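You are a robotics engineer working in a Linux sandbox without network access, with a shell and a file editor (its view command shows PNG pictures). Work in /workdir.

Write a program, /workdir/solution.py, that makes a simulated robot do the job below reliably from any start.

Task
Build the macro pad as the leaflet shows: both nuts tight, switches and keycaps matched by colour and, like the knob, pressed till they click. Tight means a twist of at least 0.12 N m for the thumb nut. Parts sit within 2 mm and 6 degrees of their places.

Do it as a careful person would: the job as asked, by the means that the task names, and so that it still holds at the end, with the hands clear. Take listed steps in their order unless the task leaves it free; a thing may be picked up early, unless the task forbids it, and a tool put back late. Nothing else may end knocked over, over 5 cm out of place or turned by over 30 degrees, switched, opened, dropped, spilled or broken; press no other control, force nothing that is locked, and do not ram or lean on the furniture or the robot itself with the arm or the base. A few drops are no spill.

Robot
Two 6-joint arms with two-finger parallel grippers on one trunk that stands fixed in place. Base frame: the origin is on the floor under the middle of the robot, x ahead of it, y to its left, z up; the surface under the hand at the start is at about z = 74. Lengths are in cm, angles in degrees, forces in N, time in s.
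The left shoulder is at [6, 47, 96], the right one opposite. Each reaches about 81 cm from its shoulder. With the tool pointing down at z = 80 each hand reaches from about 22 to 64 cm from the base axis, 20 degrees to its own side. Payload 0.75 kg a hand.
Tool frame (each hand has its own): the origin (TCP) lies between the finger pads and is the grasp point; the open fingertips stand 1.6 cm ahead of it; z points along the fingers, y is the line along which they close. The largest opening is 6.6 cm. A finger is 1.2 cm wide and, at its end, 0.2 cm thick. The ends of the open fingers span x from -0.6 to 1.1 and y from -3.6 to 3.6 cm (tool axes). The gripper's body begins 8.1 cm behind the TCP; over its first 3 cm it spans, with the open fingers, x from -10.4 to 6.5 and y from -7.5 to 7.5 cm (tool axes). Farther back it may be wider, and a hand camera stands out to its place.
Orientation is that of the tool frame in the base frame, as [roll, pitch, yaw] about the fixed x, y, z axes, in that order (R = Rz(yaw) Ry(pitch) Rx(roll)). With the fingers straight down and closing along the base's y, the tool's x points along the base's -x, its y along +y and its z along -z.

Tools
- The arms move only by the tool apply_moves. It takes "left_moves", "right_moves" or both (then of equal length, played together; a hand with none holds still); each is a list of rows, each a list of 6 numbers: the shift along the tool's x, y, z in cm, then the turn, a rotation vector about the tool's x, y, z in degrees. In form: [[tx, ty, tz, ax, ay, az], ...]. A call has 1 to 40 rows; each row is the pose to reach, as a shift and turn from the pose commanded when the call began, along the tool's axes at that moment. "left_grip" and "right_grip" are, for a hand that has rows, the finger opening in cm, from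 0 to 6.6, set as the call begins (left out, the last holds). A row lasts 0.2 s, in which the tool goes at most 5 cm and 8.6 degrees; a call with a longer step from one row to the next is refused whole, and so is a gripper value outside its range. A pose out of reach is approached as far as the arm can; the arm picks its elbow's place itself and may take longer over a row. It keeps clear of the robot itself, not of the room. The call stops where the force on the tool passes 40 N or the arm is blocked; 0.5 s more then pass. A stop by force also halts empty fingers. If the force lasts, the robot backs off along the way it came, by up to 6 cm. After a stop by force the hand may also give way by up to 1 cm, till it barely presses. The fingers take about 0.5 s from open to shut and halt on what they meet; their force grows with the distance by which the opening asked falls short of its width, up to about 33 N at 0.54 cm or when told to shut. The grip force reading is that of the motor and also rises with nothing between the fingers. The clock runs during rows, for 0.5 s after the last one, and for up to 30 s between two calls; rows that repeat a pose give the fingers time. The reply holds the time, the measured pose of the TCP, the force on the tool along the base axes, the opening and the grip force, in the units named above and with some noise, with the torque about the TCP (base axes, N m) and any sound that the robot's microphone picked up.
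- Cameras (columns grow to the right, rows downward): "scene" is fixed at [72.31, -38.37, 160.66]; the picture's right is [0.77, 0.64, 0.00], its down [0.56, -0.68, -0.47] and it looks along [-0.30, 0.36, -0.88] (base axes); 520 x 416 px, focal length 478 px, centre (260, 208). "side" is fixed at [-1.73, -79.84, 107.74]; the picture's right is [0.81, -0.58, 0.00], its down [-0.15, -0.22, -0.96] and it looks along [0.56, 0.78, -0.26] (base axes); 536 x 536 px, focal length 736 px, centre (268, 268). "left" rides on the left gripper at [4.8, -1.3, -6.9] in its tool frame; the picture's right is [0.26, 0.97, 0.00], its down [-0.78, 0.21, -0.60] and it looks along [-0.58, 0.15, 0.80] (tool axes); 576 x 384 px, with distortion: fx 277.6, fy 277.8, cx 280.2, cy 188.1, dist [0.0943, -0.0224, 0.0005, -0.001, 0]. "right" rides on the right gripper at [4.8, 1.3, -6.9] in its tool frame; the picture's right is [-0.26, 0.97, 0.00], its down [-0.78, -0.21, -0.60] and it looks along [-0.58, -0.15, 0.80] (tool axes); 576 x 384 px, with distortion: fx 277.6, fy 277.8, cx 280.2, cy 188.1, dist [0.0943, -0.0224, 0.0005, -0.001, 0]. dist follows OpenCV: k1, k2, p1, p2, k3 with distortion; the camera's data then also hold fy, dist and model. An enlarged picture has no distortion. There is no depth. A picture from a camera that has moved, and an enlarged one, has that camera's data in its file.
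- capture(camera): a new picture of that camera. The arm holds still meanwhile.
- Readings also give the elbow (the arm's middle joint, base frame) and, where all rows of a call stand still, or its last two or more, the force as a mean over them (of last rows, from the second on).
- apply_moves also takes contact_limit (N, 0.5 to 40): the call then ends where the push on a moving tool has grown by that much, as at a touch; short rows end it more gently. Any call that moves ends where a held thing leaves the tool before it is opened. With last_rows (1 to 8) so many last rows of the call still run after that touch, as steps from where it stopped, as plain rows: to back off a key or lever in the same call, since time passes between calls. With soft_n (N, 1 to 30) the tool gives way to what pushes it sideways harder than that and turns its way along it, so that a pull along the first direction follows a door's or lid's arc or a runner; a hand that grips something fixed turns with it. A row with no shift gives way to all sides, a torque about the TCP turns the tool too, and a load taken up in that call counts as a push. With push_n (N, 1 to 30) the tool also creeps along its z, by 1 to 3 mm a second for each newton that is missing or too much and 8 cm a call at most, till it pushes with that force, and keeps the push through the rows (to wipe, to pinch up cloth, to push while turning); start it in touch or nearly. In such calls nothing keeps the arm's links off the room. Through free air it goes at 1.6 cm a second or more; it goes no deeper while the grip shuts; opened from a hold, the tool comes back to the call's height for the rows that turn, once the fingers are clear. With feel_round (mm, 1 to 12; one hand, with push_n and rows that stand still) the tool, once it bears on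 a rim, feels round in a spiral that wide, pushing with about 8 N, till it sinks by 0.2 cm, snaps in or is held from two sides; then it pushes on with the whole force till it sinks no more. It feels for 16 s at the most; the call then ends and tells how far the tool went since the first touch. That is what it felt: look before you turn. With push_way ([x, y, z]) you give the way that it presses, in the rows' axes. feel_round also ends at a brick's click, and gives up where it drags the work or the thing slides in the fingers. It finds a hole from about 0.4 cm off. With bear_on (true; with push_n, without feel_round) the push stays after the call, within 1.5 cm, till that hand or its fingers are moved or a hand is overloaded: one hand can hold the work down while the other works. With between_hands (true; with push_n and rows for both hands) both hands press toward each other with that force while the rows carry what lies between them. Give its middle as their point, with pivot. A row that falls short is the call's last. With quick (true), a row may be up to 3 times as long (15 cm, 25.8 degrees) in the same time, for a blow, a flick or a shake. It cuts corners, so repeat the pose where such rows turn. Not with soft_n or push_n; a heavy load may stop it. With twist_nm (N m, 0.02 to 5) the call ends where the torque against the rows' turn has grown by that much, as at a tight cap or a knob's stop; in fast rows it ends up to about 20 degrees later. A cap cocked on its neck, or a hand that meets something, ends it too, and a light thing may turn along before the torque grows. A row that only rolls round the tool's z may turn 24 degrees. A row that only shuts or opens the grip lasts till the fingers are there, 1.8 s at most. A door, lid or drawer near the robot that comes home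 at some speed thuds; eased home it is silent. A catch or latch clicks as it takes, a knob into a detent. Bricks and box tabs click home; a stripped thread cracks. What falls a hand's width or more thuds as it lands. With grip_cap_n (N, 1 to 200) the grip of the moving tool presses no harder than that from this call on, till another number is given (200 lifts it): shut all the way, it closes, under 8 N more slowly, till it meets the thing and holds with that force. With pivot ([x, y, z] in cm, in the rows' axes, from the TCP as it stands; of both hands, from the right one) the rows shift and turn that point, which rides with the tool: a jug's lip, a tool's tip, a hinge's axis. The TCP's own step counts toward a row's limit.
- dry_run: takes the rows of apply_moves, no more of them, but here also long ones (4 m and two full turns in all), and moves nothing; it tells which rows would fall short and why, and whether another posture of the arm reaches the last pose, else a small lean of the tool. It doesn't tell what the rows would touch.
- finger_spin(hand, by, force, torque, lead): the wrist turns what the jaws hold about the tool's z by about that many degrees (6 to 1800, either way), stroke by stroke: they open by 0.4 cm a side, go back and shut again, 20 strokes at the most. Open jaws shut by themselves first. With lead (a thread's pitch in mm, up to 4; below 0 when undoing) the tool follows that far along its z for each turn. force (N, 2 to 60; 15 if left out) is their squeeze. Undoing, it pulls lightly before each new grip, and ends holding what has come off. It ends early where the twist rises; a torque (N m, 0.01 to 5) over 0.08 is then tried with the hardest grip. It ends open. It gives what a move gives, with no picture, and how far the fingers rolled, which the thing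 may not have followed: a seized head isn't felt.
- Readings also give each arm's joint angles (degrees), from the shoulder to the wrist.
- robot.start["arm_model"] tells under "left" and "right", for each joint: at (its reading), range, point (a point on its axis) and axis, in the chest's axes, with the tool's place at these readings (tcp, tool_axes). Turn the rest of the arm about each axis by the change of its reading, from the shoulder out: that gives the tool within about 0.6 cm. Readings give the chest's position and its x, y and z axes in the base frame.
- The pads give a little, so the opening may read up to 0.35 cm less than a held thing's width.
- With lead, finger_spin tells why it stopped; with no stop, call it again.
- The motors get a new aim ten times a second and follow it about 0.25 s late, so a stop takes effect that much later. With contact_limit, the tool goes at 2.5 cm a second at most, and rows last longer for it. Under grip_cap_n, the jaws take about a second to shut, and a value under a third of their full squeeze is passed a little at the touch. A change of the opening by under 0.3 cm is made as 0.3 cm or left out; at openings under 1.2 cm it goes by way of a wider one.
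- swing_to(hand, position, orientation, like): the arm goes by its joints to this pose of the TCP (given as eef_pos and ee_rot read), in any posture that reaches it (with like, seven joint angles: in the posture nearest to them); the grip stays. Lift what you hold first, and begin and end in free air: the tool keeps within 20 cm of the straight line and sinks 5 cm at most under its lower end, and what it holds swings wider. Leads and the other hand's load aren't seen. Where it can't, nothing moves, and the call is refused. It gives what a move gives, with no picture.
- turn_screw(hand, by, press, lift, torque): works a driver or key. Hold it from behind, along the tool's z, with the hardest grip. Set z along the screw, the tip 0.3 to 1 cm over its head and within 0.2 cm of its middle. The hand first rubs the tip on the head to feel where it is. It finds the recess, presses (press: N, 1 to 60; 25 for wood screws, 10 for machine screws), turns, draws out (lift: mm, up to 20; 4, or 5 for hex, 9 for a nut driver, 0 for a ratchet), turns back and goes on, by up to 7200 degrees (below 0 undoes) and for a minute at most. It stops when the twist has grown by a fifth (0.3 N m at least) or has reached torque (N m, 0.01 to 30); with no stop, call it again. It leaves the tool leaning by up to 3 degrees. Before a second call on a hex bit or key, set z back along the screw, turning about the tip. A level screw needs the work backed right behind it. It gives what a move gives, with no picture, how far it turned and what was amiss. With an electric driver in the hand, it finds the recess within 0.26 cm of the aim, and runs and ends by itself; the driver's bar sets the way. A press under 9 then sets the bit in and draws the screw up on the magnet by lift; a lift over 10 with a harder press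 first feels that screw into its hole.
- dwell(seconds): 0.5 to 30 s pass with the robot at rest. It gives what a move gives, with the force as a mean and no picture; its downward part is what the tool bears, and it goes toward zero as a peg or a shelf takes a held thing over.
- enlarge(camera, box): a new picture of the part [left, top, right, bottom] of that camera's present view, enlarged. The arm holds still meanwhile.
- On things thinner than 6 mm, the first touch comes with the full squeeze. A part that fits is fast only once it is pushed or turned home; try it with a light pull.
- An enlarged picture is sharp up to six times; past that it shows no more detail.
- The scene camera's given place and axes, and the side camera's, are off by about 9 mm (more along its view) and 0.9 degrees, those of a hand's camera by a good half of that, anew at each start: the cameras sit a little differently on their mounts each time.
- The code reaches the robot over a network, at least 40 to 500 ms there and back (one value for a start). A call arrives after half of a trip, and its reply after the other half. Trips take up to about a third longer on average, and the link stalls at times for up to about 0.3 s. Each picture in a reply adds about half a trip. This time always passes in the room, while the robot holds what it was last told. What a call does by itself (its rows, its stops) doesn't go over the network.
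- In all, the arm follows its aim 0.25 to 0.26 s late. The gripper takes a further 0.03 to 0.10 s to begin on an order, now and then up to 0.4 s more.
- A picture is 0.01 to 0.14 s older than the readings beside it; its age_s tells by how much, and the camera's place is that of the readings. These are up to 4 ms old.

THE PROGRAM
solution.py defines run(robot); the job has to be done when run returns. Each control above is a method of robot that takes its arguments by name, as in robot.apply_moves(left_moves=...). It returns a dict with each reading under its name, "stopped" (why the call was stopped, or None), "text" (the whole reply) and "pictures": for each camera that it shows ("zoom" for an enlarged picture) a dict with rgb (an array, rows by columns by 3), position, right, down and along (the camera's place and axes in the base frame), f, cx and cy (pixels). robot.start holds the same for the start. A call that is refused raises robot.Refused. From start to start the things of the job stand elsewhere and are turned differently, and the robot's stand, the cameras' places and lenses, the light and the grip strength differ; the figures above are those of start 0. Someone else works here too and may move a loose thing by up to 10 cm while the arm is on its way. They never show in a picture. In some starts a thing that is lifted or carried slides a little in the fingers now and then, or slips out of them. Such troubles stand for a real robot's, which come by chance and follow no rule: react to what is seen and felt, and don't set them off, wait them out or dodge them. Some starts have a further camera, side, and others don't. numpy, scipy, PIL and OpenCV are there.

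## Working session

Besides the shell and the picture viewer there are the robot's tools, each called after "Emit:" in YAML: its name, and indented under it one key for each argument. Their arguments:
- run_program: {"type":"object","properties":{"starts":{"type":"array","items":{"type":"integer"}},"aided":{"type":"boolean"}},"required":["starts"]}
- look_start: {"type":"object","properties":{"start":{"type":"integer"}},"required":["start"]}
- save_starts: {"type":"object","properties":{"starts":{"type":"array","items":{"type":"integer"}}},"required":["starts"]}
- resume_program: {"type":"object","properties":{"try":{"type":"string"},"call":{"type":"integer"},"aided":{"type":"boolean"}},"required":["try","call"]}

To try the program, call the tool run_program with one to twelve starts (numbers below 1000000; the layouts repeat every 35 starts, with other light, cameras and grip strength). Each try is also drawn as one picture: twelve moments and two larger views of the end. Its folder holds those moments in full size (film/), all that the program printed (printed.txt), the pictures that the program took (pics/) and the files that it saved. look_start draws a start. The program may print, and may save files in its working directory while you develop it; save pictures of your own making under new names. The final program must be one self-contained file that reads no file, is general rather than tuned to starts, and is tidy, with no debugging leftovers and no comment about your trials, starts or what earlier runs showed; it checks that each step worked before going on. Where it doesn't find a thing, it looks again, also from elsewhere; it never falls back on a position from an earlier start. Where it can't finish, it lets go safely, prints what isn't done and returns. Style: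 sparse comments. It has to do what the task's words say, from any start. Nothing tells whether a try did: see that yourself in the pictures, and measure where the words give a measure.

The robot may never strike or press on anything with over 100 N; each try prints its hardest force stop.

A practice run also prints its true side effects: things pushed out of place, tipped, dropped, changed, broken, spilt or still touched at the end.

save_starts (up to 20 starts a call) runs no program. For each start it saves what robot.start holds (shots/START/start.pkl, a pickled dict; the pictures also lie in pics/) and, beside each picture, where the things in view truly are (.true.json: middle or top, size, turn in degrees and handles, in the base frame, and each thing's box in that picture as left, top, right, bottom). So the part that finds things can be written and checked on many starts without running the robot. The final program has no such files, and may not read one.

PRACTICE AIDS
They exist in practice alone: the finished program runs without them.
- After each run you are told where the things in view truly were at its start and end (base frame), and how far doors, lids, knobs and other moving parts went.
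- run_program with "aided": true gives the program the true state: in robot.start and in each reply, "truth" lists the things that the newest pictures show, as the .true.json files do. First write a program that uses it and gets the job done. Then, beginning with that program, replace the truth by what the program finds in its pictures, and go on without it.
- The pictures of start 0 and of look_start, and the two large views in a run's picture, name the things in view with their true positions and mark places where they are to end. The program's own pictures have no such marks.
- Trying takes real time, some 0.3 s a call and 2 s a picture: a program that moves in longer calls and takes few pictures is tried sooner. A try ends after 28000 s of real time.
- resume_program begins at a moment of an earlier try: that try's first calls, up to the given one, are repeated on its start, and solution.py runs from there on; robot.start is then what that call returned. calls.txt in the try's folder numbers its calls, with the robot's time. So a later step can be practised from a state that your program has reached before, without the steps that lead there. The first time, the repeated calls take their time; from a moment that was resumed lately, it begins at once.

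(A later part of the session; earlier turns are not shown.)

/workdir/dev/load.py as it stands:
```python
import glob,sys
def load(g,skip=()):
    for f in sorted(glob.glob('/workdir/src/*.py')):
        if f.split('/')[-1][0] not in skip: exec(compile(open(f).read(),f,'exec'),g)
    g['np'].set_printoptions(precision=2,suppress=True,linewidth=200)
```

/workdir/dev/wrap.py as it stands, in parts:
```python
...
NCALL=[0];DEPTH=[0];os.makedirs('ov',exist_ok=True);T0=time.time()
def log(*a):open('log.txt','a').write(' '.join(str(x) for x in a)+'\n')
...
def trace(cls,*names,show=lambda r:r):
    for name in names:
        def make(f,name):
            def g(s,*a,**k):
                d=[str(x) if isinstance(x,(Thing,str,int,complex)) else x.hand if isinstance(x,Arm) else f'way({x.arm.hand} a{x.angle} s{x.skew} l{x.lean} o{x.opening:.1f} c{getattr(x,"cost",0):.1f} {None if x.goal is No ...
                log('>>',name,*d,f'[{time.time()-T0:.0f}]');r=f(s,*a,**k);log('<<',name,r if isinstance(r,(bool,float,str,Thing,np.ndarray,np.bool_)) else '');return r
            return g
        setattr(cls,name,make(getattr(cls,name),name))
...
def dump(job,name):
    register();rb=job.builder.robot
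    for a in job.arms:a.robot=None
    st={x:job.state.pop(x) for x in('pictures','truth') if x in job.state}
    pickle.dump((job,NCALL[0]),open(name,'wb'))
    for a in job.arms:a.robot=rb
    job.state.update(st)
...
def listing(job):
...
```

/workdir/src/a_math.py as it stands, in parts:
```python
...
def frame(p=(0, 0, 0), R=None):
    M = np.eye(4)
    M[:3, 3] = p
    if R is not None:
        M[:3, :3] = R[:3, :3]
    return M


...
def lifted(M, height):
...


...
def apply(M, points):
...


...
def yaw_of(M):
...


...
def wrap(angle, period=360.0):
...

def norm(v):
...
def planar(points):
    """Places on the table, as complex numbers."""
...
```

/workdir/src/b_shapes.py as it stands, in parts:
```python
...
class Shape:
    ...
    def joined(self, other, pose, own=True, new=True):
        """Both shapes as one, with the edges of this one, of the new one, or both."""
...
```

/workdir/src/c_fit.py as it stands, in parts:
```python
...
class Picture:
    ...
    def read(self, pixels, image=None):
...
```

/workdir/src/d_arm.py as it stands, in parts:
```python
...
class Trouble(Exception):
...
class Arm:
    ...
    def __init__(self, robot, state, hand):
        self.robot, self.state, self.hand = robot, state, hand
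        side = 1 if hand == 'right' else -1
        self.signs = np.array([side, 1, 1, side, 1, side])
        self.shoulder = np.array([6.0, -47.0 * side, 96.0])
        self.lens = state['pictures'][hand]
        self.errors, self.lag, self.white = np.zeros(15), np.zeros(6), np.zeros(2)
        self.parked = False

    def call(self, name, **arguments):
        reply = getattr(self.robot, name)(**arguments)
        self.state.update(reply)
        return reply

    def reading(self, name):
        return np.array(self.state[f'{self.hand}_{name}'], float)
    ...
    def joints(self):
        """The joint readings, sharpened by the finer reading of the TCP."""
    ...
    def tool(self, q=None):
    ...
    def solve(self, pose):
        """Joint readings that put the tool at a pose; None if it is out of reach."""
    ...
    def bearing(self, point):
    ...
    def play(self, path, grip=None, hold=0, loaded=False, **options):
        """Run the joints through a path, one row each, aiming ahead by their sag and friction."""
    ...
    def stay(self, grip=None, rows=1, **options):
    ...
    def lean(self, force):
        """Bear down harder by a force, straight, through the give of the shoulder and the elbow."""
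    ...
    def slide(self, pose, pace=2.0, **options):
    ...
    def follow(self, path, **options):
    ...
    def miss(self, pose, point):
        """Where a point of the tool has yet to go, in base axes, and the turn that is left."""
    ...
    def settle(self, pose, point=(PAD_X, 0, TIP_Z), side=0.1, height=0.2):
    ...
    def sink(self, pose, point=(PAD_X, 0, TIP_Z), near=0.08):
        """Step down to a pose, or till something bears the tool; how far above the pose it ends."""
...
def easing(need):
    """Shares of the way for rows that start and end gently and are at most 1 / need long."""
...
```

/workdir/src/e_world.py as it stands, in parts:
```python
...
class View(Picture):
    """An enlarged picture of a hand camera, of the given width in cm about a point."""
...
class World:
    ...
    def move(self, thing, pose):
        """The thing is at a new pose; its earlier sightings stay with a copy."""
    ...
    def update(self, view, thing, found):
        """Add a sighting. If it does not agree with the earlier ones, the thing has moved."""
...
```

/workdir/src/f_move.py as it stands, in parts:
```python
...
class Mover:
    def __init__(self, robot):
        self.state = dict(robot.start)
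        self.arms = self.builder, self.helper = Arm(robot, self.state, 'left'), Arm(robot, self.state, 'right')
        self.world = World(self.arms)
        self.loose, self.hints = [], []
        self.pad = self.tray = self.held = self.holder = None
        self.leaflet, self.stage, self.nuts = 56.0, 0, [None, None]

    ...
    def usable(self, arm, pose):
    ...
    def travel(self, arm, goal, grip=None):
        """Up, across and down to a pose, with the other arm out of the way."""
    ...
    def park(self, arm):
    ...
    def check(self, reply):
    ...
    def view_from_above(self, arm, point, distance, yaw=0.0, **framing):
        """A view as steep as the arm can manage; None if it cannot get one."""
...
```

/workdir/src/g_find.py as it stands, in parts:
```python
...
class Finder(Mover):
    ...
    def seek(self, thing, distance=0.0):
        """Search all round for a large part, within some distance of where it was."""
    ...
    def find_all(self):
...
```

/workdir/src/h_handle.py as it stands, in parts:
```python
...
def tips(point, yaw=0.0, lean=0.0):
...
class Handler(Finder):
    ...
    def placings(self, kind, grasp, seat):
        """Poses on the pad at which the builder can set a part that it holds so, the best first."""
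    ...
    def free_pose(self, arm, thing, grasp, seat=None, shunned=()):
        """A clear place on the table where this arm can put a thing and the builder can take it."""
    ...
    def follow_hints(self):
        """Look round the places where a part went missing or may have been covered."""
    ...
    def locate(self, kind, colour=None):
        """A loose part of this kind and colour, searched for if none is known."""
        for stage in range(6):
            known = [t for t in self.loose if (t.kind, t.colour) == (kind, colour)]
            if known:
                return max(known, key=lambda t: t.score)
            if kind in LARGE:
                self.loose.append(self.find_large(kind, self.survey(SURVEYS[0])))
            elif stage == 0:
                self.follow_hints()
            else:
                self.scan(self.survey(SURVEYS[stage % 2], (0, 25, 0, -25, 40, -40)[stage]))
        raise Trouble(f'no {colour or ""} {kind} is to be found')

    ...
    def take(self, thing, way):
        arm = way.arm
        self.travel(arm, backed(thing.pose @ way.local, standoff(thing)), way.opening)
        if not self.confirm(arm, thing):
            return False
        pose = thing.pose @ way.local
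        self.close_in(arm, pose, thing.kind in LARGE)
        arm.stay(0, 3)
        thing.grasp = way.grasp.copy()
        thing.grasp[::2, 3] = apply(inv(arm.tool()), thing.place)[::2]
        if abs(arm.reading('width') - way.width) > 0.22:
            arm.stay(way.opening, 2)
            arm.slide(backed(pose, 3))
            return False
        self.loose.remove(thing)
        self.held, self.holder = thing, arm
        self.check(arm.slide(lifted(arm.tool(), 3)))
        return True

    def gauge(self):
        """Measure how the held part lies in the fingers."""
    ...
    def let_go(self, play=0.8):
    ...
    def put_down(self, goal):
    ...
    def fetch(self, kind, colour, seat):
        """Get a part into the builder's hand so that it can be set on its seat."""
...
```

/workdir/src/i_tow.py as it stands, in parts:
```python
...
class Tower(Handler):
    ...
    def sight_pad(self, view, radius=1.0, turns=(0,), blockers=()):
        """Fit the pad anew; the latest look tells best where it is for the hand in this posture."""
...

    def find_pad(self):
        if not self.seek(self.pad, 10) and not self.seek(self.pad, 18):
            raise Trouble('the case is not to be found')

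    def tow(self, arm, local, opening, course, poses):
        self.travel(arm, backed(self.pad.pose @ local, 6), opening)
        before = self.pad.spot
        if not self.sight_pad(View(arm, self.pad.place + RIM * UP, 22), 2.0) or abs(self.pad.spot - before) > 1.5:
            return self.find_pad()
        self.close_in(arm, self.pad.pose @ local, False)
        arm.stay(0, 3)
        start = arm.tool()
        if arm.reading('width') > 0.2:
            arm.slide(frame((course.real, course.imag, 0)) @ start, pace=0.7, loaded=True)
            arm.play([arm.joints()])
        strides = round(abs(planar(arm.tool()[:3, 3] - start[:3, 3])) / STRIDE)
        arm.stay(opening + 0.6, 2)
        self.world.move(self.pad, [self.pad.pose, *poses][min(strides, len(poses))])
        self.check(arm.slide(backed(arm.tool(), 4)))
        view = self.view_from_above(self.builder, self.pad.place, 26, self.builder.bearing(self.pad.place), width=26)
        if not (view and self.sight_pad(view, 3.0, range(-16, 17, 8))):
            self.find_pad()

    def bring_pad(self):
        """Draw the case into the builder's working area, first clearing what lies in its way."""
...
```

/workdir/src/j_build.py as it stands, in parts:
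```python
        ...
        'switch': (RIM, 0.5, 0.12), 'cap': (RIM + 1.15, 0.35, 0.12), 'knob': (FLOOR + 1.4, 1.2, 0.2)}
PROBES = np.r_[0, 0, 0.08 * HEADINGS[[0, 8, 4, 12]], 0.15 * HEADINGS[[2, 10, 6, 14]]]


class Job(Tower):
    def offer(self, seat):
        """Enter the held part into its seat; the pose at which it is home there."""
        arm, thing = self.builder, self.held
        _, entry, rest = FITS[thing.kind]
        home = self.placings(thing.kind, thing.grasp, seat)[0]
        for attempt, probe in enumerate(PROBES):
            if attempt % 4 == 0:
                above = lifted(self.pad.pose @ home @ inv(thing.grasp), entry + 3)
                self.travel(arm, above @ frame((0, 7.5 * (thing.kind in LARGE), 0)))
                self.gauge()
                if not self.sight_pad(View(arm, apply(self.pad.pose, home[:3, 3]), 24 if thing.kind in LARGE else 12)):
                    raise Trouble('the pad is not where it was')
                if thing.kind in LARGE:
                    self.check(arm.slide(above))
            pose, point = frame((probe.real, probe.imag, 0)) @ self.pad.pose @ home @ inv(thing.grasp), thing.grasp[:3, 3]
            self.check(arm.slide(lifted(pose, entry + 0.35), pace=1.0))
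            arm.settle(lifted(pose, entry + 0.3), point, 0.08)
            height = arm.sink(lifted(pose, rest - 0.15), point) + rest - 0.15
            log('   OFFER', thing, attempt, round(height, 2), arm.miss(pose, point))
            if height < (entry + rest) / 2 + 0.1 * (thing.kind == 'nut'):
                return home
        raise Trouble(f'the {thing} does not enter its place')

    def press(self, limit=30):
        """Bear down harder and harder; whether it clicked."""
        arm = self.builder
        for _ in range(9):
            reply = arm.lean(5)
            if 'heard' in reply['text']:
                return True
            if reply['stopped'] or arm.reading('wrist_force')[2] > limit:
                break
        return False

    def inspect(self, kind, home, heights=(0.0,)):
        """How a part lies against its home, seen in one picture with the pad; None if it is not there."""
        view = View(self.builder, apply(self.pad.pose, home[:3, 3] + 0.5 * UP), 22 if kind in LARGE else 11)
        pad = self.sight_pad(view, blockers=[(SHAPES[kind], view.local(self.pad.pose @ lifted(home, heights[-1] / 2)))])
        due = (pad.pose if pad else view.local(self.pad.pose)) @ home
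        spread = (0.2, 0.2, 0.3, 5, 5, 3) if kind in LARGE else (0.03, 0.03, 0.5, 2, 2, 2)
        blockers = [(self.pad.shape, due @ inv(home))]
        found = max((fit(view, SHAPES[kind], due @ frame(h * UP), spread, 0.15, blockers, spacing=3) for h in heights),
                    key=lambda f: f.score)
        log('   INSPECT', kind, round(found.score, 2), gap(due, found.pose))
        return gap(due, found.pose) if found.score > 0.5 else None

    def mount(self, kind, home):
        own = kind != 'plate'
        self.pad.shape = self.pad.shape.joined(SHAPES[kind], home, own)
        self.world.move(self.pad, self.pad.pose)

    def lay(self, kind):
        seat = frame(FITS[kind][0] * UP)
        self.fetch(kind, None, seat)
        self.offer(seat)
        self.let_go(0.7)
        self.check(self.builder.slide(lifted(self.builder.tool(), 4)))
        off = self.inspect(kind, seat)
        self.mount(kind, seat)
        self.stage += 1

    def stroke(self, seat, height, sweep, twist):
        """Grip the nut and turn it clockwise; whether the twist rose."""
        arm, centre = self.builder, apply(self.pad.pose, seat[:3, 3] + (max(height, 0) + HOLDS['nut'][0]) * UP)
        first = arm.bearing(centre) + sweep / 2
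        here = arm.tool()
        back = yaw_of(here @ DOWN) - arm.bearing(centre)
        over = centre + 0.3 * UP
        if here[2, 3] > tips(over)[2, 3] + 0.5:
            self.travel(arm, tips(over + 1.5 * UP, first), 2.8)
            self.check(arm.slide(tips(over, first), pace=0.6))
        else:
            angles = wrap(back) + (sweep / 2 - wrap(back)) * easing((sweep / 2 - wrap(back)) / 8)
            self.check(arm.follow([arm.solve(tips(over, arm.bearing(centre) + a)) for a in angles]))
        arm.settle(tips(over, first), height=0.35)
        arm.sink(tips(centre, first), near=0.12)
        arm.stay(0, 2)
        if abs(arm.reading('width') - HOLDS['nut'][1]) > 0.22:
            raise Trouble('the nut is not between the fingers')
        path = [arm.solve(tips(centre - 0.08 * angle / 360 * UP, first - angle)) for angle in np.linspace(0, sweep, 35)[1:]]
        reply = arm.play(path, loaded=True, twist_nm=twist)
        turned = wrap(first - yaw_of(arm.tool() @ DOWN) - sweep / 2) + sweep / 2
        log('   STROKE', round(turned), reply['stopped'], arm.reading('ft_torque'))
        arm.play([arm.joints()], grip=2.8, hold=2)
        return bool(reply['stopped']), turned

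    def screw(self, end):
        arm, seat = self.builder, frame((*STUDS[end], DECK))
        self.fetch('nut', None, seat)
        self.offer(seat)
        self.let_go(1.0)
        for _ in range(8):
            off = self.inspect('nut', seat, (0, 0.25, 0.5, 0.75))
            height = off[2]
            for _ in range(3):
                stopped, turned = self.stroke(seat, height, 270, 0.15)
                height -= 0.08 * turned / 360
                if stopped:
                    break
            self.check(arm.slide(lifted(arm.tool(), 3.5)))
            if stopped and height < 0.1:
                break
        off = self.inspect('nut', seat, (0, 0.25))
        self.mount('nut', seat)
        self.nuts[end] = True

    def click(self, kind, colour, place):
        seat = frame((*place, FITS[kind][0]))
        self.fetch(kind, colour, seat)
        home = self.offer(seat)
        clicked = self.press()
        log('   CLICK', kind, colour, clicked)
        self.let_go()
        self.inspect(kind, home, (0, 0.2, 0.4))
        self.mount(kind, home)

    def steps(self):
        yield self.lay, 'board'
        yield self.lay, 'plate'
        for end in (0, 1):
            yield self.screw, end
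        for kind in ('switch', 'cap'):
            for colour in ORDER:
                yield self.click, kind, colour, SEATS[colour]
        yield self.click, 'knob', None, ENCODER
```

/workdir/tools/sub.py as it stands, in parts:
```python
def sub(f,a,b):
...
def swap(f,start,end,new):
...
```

```bash
cd /workdir; tail -32 runs/032_start3/log.txt | cut -c1-200; grep -n -B16 -A8 'STROKE 19' runs/032_start3/log.txt | cut -c1-200
```

```text
<< take True
>> put_down  [1199]
602 1351s r apply 10r -> [32.15, 3.01, 79.18] F[-2.1, -3.2, 1.6] Tz0.06 w1.46 g23.2 
603 1351s r enlar camera=right box=[205, 94, 353, 193] 
      fit switch 0.79 479 [ 0.02 -0.01 -0.03  0.25 -0.21  0.06] 
604 1354s r apply 6r -> [32.2, 3.05, 76.71] F[-2.1, -4.3, 1.1] Tz0.03 w1.46 g22.9 
605 1356s r apply 2r -> [32.27, 3.11, 76.65] F[0.2, 1.9, 1.4] Tz0.03 w1.46 g22.7 
606 1357s r apply 2r -> [32.2, 2.87, 76.28] F[-2.1, -3.8, 2.0] Tz-0.01 w1.46 g23.0 
607 1358s r apply 2r -> [32.17, 2.89, 75.92] F[-2.3, -4.4, 1.4] Tz0.02 w1.46 g23.4 
608 1359s r apply 1r -> [32.16, 2.86, 75.95] F[-2.3, -4.3, 0.4] Tz0.02 w1.46 g22.7 
609 1361s r apply 2r grip=2.81 -> [32.19, 2.86, 76.09] F[-2.1, -6.0, 0.5] Tz0.03 w2.75 g0.1 
610 1363s r apply 7r -> [32.17, 2.85, 79.09] F[0.1, 0.4, -3.2] Tz0.02 w2.75 g0.1 
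<< put_down 
>> take green switch way(left a270 s0 l0 o2.8 c0.4 None) [1211]
611 1370s r apply 28r -> [25.88, -40.15, 97.96] F[2.8, 1.2, 0.3] Tz0.06 w2.75 g0.1 
612 1375s l apply 23r grip=2.83 -> [32.13, 2.42, 80.95] F[-2.1, 4.9, 0.6] Tz-0.1 w2.79 g0.0 
613 1375s l enlar camera=left box=[206, 62, 361, 166] 
      identify switch 0.7 399 [ 0.16  0.02 -0.08  0.68  0.17 62.73] green
614 1379s l apply 11r -> [32.36, 2.49, 76.68] F[-0.4, 0.4, 1.3] Tz-0.04 w2.79 g0.1 
615 1381s l apply 2r -> [32.33, 2.52, 76.5] F[-1.1, 3.5, 1.5] Tz-0.06 w2.79 g0.1 
616 1382s l apply 2r -> [32.27, 2.61, 76.26] F[-1.5, 3.5, 1.7] Tz-0.03 w2.79 g0.1 
617 1384s l apply 3r grip=0.00 -> [32.26, 2.62, 76.25] F[-3.0, 4.9, 1.6] Tz-0.01 w1.46 g22.7 
618 1386s l apply 5r -> [32.27, 2.6, 79.02] F[0.3, 0.1, -2.7] Tz-0.01 w1.46 g23.2 
<< take True
>> offer  [1225]
619 1390s l apply 16r -> [41.61, 19.18, 81.65] F[3.3, -4.8, -0.5] Tz0.07 w1.46 g23.1 
620 1390s l enlar camera=left box=[215, 117, 345, 204] 
      fit switch 0.72 501 [-0.05 -0.01 -0.01 -0.42  0.29  0.28] 
621 1390s l enlar camera=left box=[163, 39, 402, 198] 
      search pad 0.8 878 [ 0.05 -0.04  0.04 -0.29 -0.42 -0.11] 
      fit pad 0.8 1461 [ 0.   -0.    0.   -0.03 -0.02 -0.01] 
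622 1394s l apply 6r -> [41.69, 19.23, 79.12] F[-1.2, -0.1, 0.8] Tz0.01 w0.0 g18.3 stopped in row 6 (left hand): the held thing left the tool; the commanded pose is now the 
354-228 532s l apply 34r -> [40.68, 22.69, 78.71] F[4.4, -2.0, -2.3] Tz-0.01 w2.77 g0.0 
355-229 533s l apply 3r -> [40.45, 22.48, 78.78] F[4.1, -1.7, -2.1] Tz-0.02 w2.77 g0.1 
356-230 534s l apply 2r -> [40.51, 22.56, 78.79] F[-0.2, 0.4, -0.8] Tz0.02 w2.77 g0.1 
357-231 536s l apply 2r -> [40.58, 22.58, 78.71] F[0.4, 0.5, 0.9] Tz-0.04 w2.77 g0.1 
358-232 537s l apply 2r -> [40.54, 22.51, 78.56] F[0.9, -0.5, 2.2] Tz0.0 w2.77 g0.0 
359-233 538s l apply 2r -> [40.59, 22.54, 78.46] F[-0.2, 0.5, 1.7] Tz-0.03 w2.77 g0.0 
360-234 540s l apply 2r grip=0.00 -> [40.52, 22.53, 78.42] F[-1.4, 0.5, 2.6] Tz-0.04 w1.67 g23.5 
361-235 552s l apply twist_nm=0.15 34r -> [40.29, 22.21, 78.37] F[2.7, -1.2, -2.2] Tz0.09 w1.67 g23.1 
362-   STROKE 269 None [-0.07 -0.02  0.09]
363-236 553s l apply 3r grip=2.80 -> [40.38, 22.14, 78.37] F[3.2, -1.5, -0.8] Tz-0.03 w2.77 g0.1 
364-237 561s l apply 34r -> [40.65, 22.74, 78.73] F[4.9, -2.2, -2.5] Tz0.01 w2.77 g0.1 
365-238 562s l apply 3r -> [40.42, 22.56, 78.56] F[2.4, -1.1, -0.1] Tz-0.05 w2.77 g0.1 
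366-239 564s l apply 2r -> [40.45, 22.61, 78.56] F[1.6, -0.6, -0.3] Tz0.02 w2.77 g0.1 
367-240 565s l apply 2r -> [40.45, 22.62, 78.44] F[-0.8, 1.8, 1.1] Tz-0.08 w2.77 g0.1 
368-241 567s l apply 2r grip=0.00 -> [40.46, 22.63, 78.4] F[-0.7, 0.7, 3.7] Tz-0.04 w1.67 g22.8 
369-242 569s l apply twist_nm=0.15 34r -> [40.64, 22.67, 78.41] F[-1.1, 1.4, -0.9] Tz-0.16 w1.67 g22.8 stopped in row 3 (left hand): the torque grew by the amount asked; the commanded pose is n
370:   STROKE 19 stopped in row 3 (left hand): the torque grew by the amount asked; the commanded pose is now the measured one [-0.07 -0.07 -0.16]
371-243 570s l apply 3r grip=2.80 -> [40.59, 22.73, 78.33] F[-1.9, 2.0, 2.1] Tz-0.04 w2.77 g0.0 
372-244 572s l apply 5r -> [40.5, 22.87, 81.26] F[-1.0, 0.1, -2.5] Tz-0.01 w2.77 g0.1 
373-245 572s l enlar camera=left box=[156, 41, 398, 202] 
374-      search pad 0.91 354 [ 0.03 -0.03  0.08 -0.4  -0.29  0.24] 
375-      fit pad 0.91 592 [ 0.   -0.    0.01 -0.04 -0.05 -0.  ] 
376-      fit nut 0.78 262 [-0.01  0.01  0.03 -0.06  0.18 -0.34] 
377-      fit nut 0.78 262 [-0.01  0.01 -0.22 -0.07  0.19 -0.38] 
378-   INSPECT nut 0.78 [-0.01  0.01  0.03 -0.06  0.18 -0.34]
```

View /workdir/runs/032_start3/film.png

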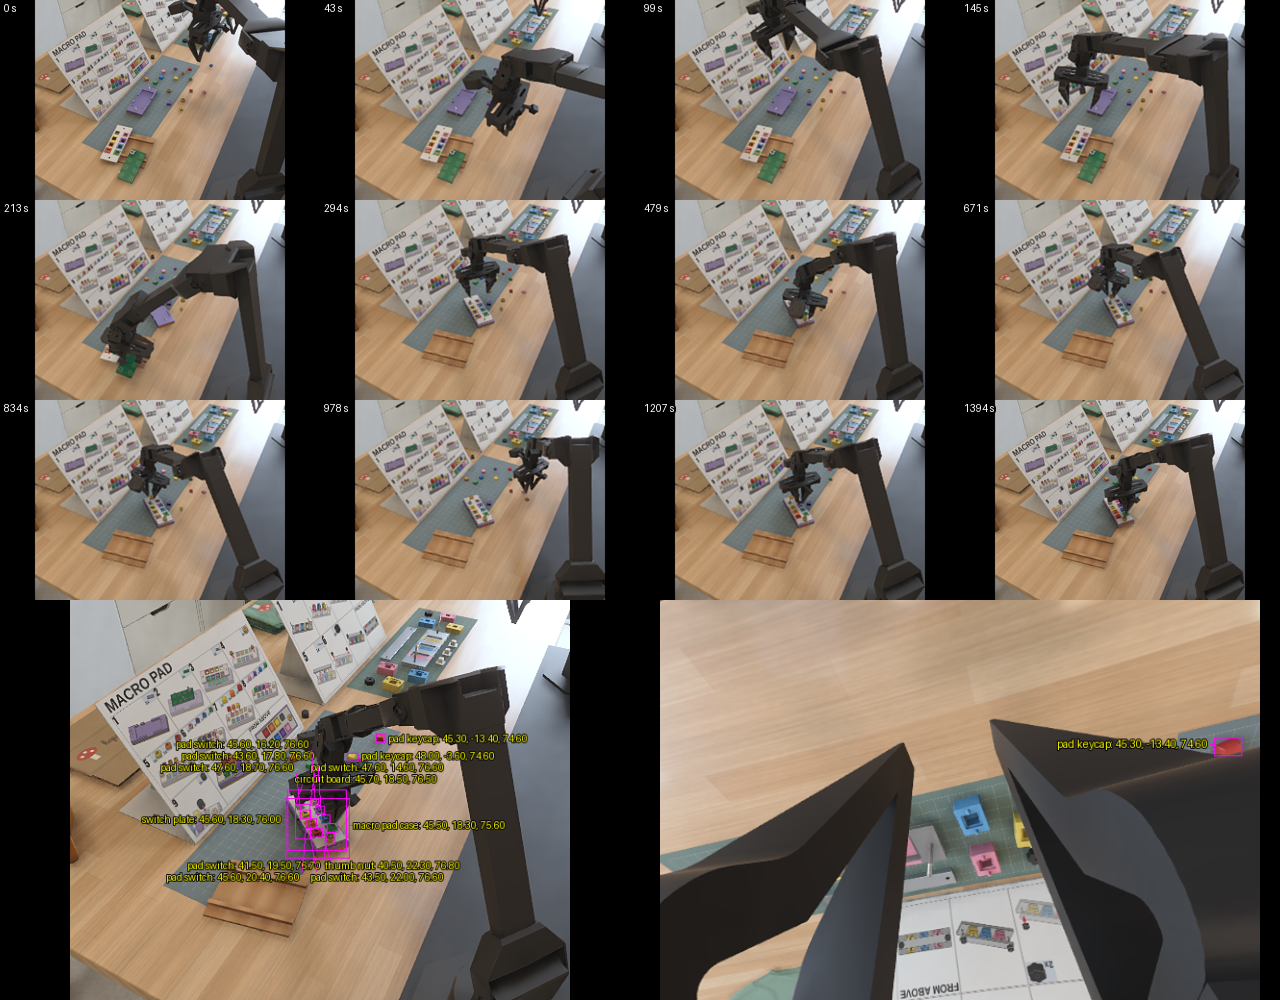

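```bash
cd /workdir
cat > /tmp/e.py <<'EOF'
from sub import *
sub('d','''        self.parked = False
''','''        self.parked = self.clicked = False
''')
sub('d','''        self.state.update(reply)
''','''        self.state.update(reply)
        self.clicked |= any(line.startswith('heard') and ('snap' in line or 'click' in line)
                            for line in reply['text'].splitlines())
''')
swap('j_build','class Job',None,'''class Job(Tower):
    def offer(self, seat):
        """Enter the held part into its seat."""
        arm, thing = self.builder, self.held
        _, entry, rest = FITS[thing.kind]
        home = self.placings(thing.kind, thing.grasp, seat)[0]
        for attempt, probe in enumerate(PROBES):
            if attempt % 4 == 0:
                above = lifted(self.pad.pose @ home @ inv(thing.grasp), entry + 3)
                asides = [(x, y, 0) for y in (7.5, -8.5) for x in (0, 3, -3)] * (thing.kind in LARGE)
                self.travel(arm, next((above @ frame(p) for p in asides if self.usable(arm, above @ frame(p))), above))
                self.gauge()
                if not self.sight_pad(View(arm, apply(self.pad.pose, home[:3, 3]), 24 if thing.kind in LARGE else 12)):
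                    raise Trouble('the pad is not where it was')
                if thing.kind in LARGE:
                    self.check(arm.slide(above))
            pose, point = frame((probe.real, probe.imag, 0)) @ self.pad.pose @ home @ inv(thing.grasp), thing.grasp[:3, 3]
            self.check(arm.slide(lifted(pose, entry + 0.35), pace=1.0))
            arm.settle(lifted(pose, entry + 0.3), point, 0.08)
            height = arm.sink(lifted(pose, rest - 0.15), point) + rest - 0.15
            log('   OFFER', thing, attempt, round(height, 2), *arm.miss(pose, point))
            if height < (entry + rest) / 2 + 0.1 * (thing.kind == 'nut'):
                return
        raise Trouble(f'the {thing} does not enter its place')

    def hover(self, seat, height):
        """Stand the empty hand over a seat, its fingers closing across the rows of keys."""
        grasp = inv(tips(height * UP))
        pose = self.pad.pose @ self.placings('cap', grasp, seat)[0] @ inv(grasp)
        self.travel(self.builder, lifted(pose, 3.5), 3.0)
        return inv(self.pad.pose) @ pose

    def inspect(self, kind, seat, heights=(0.0,)):
        """How a part lies against its seat, seen in one picture with the pad; None if it is not there."""
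        view = View(self.builder, apply(self.pad.pose, seat[:3, 3] + 0.5 * UP), 22 if kind in LARGE else 11)
        pad = self.sight_pad(view, blockers=[(SHAPES[kind], view.local(self.pad.pose @ lifted(seat, heights[-1] / 2)))])
        due = (pad.pose if pad else view.local(self.pad.pose)) @ seat
        spread = (0.2, 0.2, 0.3, 5, 5, 3) if kind in LARGE else (0.03, 0.03, 0.5, 2, 2, 2)
        blockers = [(self.pad.shape, due @ inv(seat))]
        found = max((fit(view, SHAPES[kind], due @ frame(h * UP), spread, 0.15, blockers, spacing=3) for h in heights),
                    key=lambda f: f.score)
        off = gap(due, found.pose)
        log('   INSPECT', kind, round(found.score, 2), off, bool(pad))
        return off if found.score > 0.58 and norm(off[:2]) < 0.16 and norm(off[3:5]) < (2.5 if kind in LARGE else 6) else None

    def mount(self, kind, seat):
        self.pad.shape = self.pad.shape.joined(SHAPES[kind], seat, kind != 'plate')
        self.world.move(self.pad, self.pad.pose)
        self.missing = None

    def lay(self, again, kind):
        arm, seat = self.builder, frame(FITS[kind][0] * UP)
        if again:
            self.hover(seat, 4)
        off = self.inspect(kind, seat) if again else None
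        if off is None or off[2] > 0.3:
            thing = self.fetch(kind, None, seat)
            self.hints.append(thing.spot)
            self.offer(seat)
            self.let_go(0.7)
            self.check(arm.slide(lifted(arm.tool(), 4)))
            off = self.inspect(kind, seat)
            if off is None or off[2] > 0.3:
                self.loose.append(thing)
                raise Trouble(f'the {kind} does not lie flat in its place')
        self.loose = [t for t in self.loose if t.kind != kind]
        self.mount(kind, seat)
        self.stage += 1

    def stroke(self, seat, height):
        """Grip the nut and turn it clockwise for one stroke; whether it is tight."""
        arm, centre = self.builder, apply(self.pad.pose, seat[:3, 3] + (max(height, 0) + HOLDS['nut'][0]) * UP)

        def at(angle, above=0.0):
            return tips(centre + above * UP, arm.bearing(centre) + angle)

        def angle_now():
            return wrap(yaw_of(arm.tool() @ DOWN) - arm.bearing(centre))

        if arm.tool()[2, 3] > at(0, 1.5)[2, 3]:
            self.travel(arm, at(STROKE[0], 2), 2.8)
            self.check(arm.slide(at(STROKE[0], 0.3), pace=0.6))
        else:
            way_back = STROKE[0] - angle_now()
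            self.check(arm.follow([arm.solve(at(STROKE[0] - way_back * (1 - s), 0.2)) for s in easing(way_back / 18)], quick=True))
        arm.settle(at(STROKE[0], 0.2), side=0.13, height=0.3)
        arm.sink(at(STROKE[0]), near=0.15)
        arm.stay(0, 2)
        if abs(arm.reading('width') - HOLDS['nut'][1]) > 0.22:
            raise Trouble('the nut is not between the fingers')
        guard = {'twist_nm': 0.14} if height < 0.22 else {}
        reply = arm.play([arm.solve(at(a)) for a in np.linspace(*STROKE, 34)[1:]], loaded=True, **guard)
        twists = [0.0]
        if reply['stopped'] or arm.reading('ft_torque')[2] > TIGHT:
            for angle in np.arange(angle_now(), -160, -5)[1:13]:
                self.check(arm.play([arm.solve(at(angle))], hold=2, loaded=True))
                twists.append(arm.reading('ft_torque')[2])
                if min(twists[-2:]) > TIGHT + 0.05:
                    break
        log('   STROKE', round(angle_now()), bool(reply['stopped']), arm.reading('ft_torque'), np.array(twists))
        arm.stay(2.8, 2)
        return min(twists[-2:]) > TIGHT

    def screw(self, again, end):
        arm, seat, heights = self.builder, frame((*STUDS[end], DECK)), (0, 0.25, 0.5, 0.75)
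        if again:
            self.hover(seat, 1)
        if not again or self.inspect('nut', seat, heights) is None:
            self.fetch('nut', None, seat)
            self.offer(seat)
            self.let_go(1.0)
        tight = False
        for _ in range(8):
            off = self.inspect('nut', seat, heights)
            if off is None:
                self.lose('nut', None, planar(apply(self.pad.pose, seat[:3, 3])))
                raise Trouble('the nut is not on its stud')
            if tight and off[2] < 0.12:
                self.nuts[end] = True
                return self.mount('nut', seat)
            tight = any(self.stroke(seat, off[2] - 0.06 * k) for k in range(3))
            self.check(arm.slide(lifted(arm.tool(), 3.5)))
        raise Trouble('the nut does not run down')

    def press(self):
        """Bear down harder and harder till it clicks."""
        arm = self.builder
        for _ in range(10):
            if arm.clicked or arm.lean(5)['stopped'] or arm.reading('wrist_force')[2] > 30:
                break
        log('   PRESS', arm.clicked, arm.reading('wrist_force'))

    def press_top(self, kind, seat, height):
        arm = self.builder
        local = self.hover(seat, height + (1.15 if kind == 'switch' else SHAPES[kind].points[:, 2].max()))
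        self.inspect(kind, seat, (height,))
        pose = self.pad.pose @ local
        self.check(arm.slide(lifted(pose, 0.8), pace=1.0, grip=0.65))
        arm.settle(lifted(pose, 0.7), side=0.08)
        arm.sink(lifted(pose, -0.3))
        self.press()
        arm.play([arm.joints()])
        self.check(arm.slide(lifted(pose, 3), pace=1.0))
        arm.stay(3.0, 2)

    def click(self, again, kind, colour, place):
        arm, seat, heights = self.builder, frame((*place, FITS[kind][0])), (0, 0.2, 0.4)
        if again:
            self.hover(seat, 1)
        arm.clicked = False
        if not again or self.inspect(kind, seat, heights) is None:
            self.fetch(kind, colour, seat)
            arm.clicked = False
            self.offer(seat)
            self.press()
            self.let_go()
        for attempt in range(3):
            off = self.inspect(kind, seat, heights)
            if off is None:
                self.lose(kind, colour, planar(apply(self.pad.pose, seat[:3, 3])))
                raise Trouble(f'the {kind} is not in its place')
            if off[2] < (0.13 if arm.clicked else 0.03 if attempt else -1):
                return self.mount(kind, seat)
            self.press_top(kind, seat, off[2])
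        raise Trouble(f'the {kind} does not click home')

    def lose(self, kind, colour, spot):
        self.missing = kind, colour
        self.hints.append(spot)

    def recover(self):
        """Empty the hands and raise them, then look for the pad."""
        thing, arm = self.held, self.holder
        if thing is not None and arm.reading('width') < 0.6:
            self.held = None
            self.world.move(thing, arm.tool() @ thing.grasp)
            self.loose += [thing] * (thing.kind in LARGE)
            self.lose(thing.kind, thing.colour, thing.spot)
        for arm in self.arms:
            if not arm.parked:
                arm.play([arm.joints()])
                if self.held is None and arm.reading('width') < 2.5:
                    arm.stay(2.6, 2)
                arm.slide(lifted(arm.tool(), np.clip(TABLE + 9 - arm.tool()[2, 3], 0.5, 4)), pace=1.0)
        if self.held is not None:
            goal = self.free_pose(self.holder, thing, thing.grasp)
            if goal is None:
                raise Trouble(f'there is no room to put the {thing} down')
            self.put_down(goal)

    def steps(self):
        yield 'the board', self.lay, 'board'
        yield 'the plate', self.lay, 'plate'
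        for end in (0, 1):
            yield f'nut {end + 1}', self.screw, end
        for kind in ('switch', 'cap'):
            for colour in ORDER:
                yield f'the {colour} {kind}', self.click, kind, colour, SEATS[colour]
        yield 'the knob', self.click, 'knob', None, ENCODER

    def persist(self, name, action, *arguments):
        for attempt in range(6):
            try:
                if attempt:
                    self.recover()
                    self.check_pad()
                self.bring_pad()
                action(attempt > 0, *arguments)
                return True
            except (Trouble, self.builder.robot.Refused) as trouble:
                print(f'{name}: {str(trouble)[:90]}', NCALL)
        return False
''')
sub('j_build','PROBES =','STROKE, TIGHT = (140, -120), 0.19\nPROBES =')
sub('i_tow','''        view = self.view_from_above(self.builder, self.pad.place, 26, self.builder.bearing(self.pad.place), width=26)
        if not (view and self.sight_pad(view, 3.0, range(-16, 17, 8))):
            self.find_pad()
''','''        self.check_pad()
''')
swap('i_tow','    def find_pad','    def tow(','''    def check_pad(self):
        view = self.view_from_above(self.builder, self.pad.place, 26, self.builder.bearing(self.pad.place), width=26)
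        if not (view and self.sight_pad(view, 3.0, range(-16, 17, 8)) or self.seek(self.pad, 10) or self.seek(self.pad, 18)):
            raise Trouble('the case is not to be found')

''')
sub('i_tow','return self.find_pad()','return self.check_pad()')
sub('i_tow','''                return True
            for end''','''                return
            for end''')
sub('i_tow','''                self.follow_hints()
        return False
''','''                self.follow_hints()
        raise Trouble('the case does not come within reach')
''')
sub('f','self.holder = None','self.holder = self.missing = None')
EOF
PYTHONPATH=tools python3 /tmp/e.py
cat > solution.py <<'EOF'
import sys; sys.path.insert(0,'/workdir/dev')
from load import load; load(globals()); exec(open('/workdir/dev/wrap.py').read())
trace(Job,'take','put_down','tow','find_large','survey','offer','persist','recover','press_top')
def run(robot):
    job=Job(robot)
    try:
        job.find_all();listing(job)
        for k,a in enumerate(job.steps()):
            dump(job,f'{NCALL[0]}_s{k}.pkl')
            if not job.persist(*a):print('FAILED',a[0]);break
        job.park(job.builder)
    except Exception:print(traceback.format_exc()[-400:])
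    print('cpu',round(time.process_time()),'real',round(time.time()-T0))
EOF
rm -rf runs/00* runs/01[0-6]*
```

```text
(no output)
```

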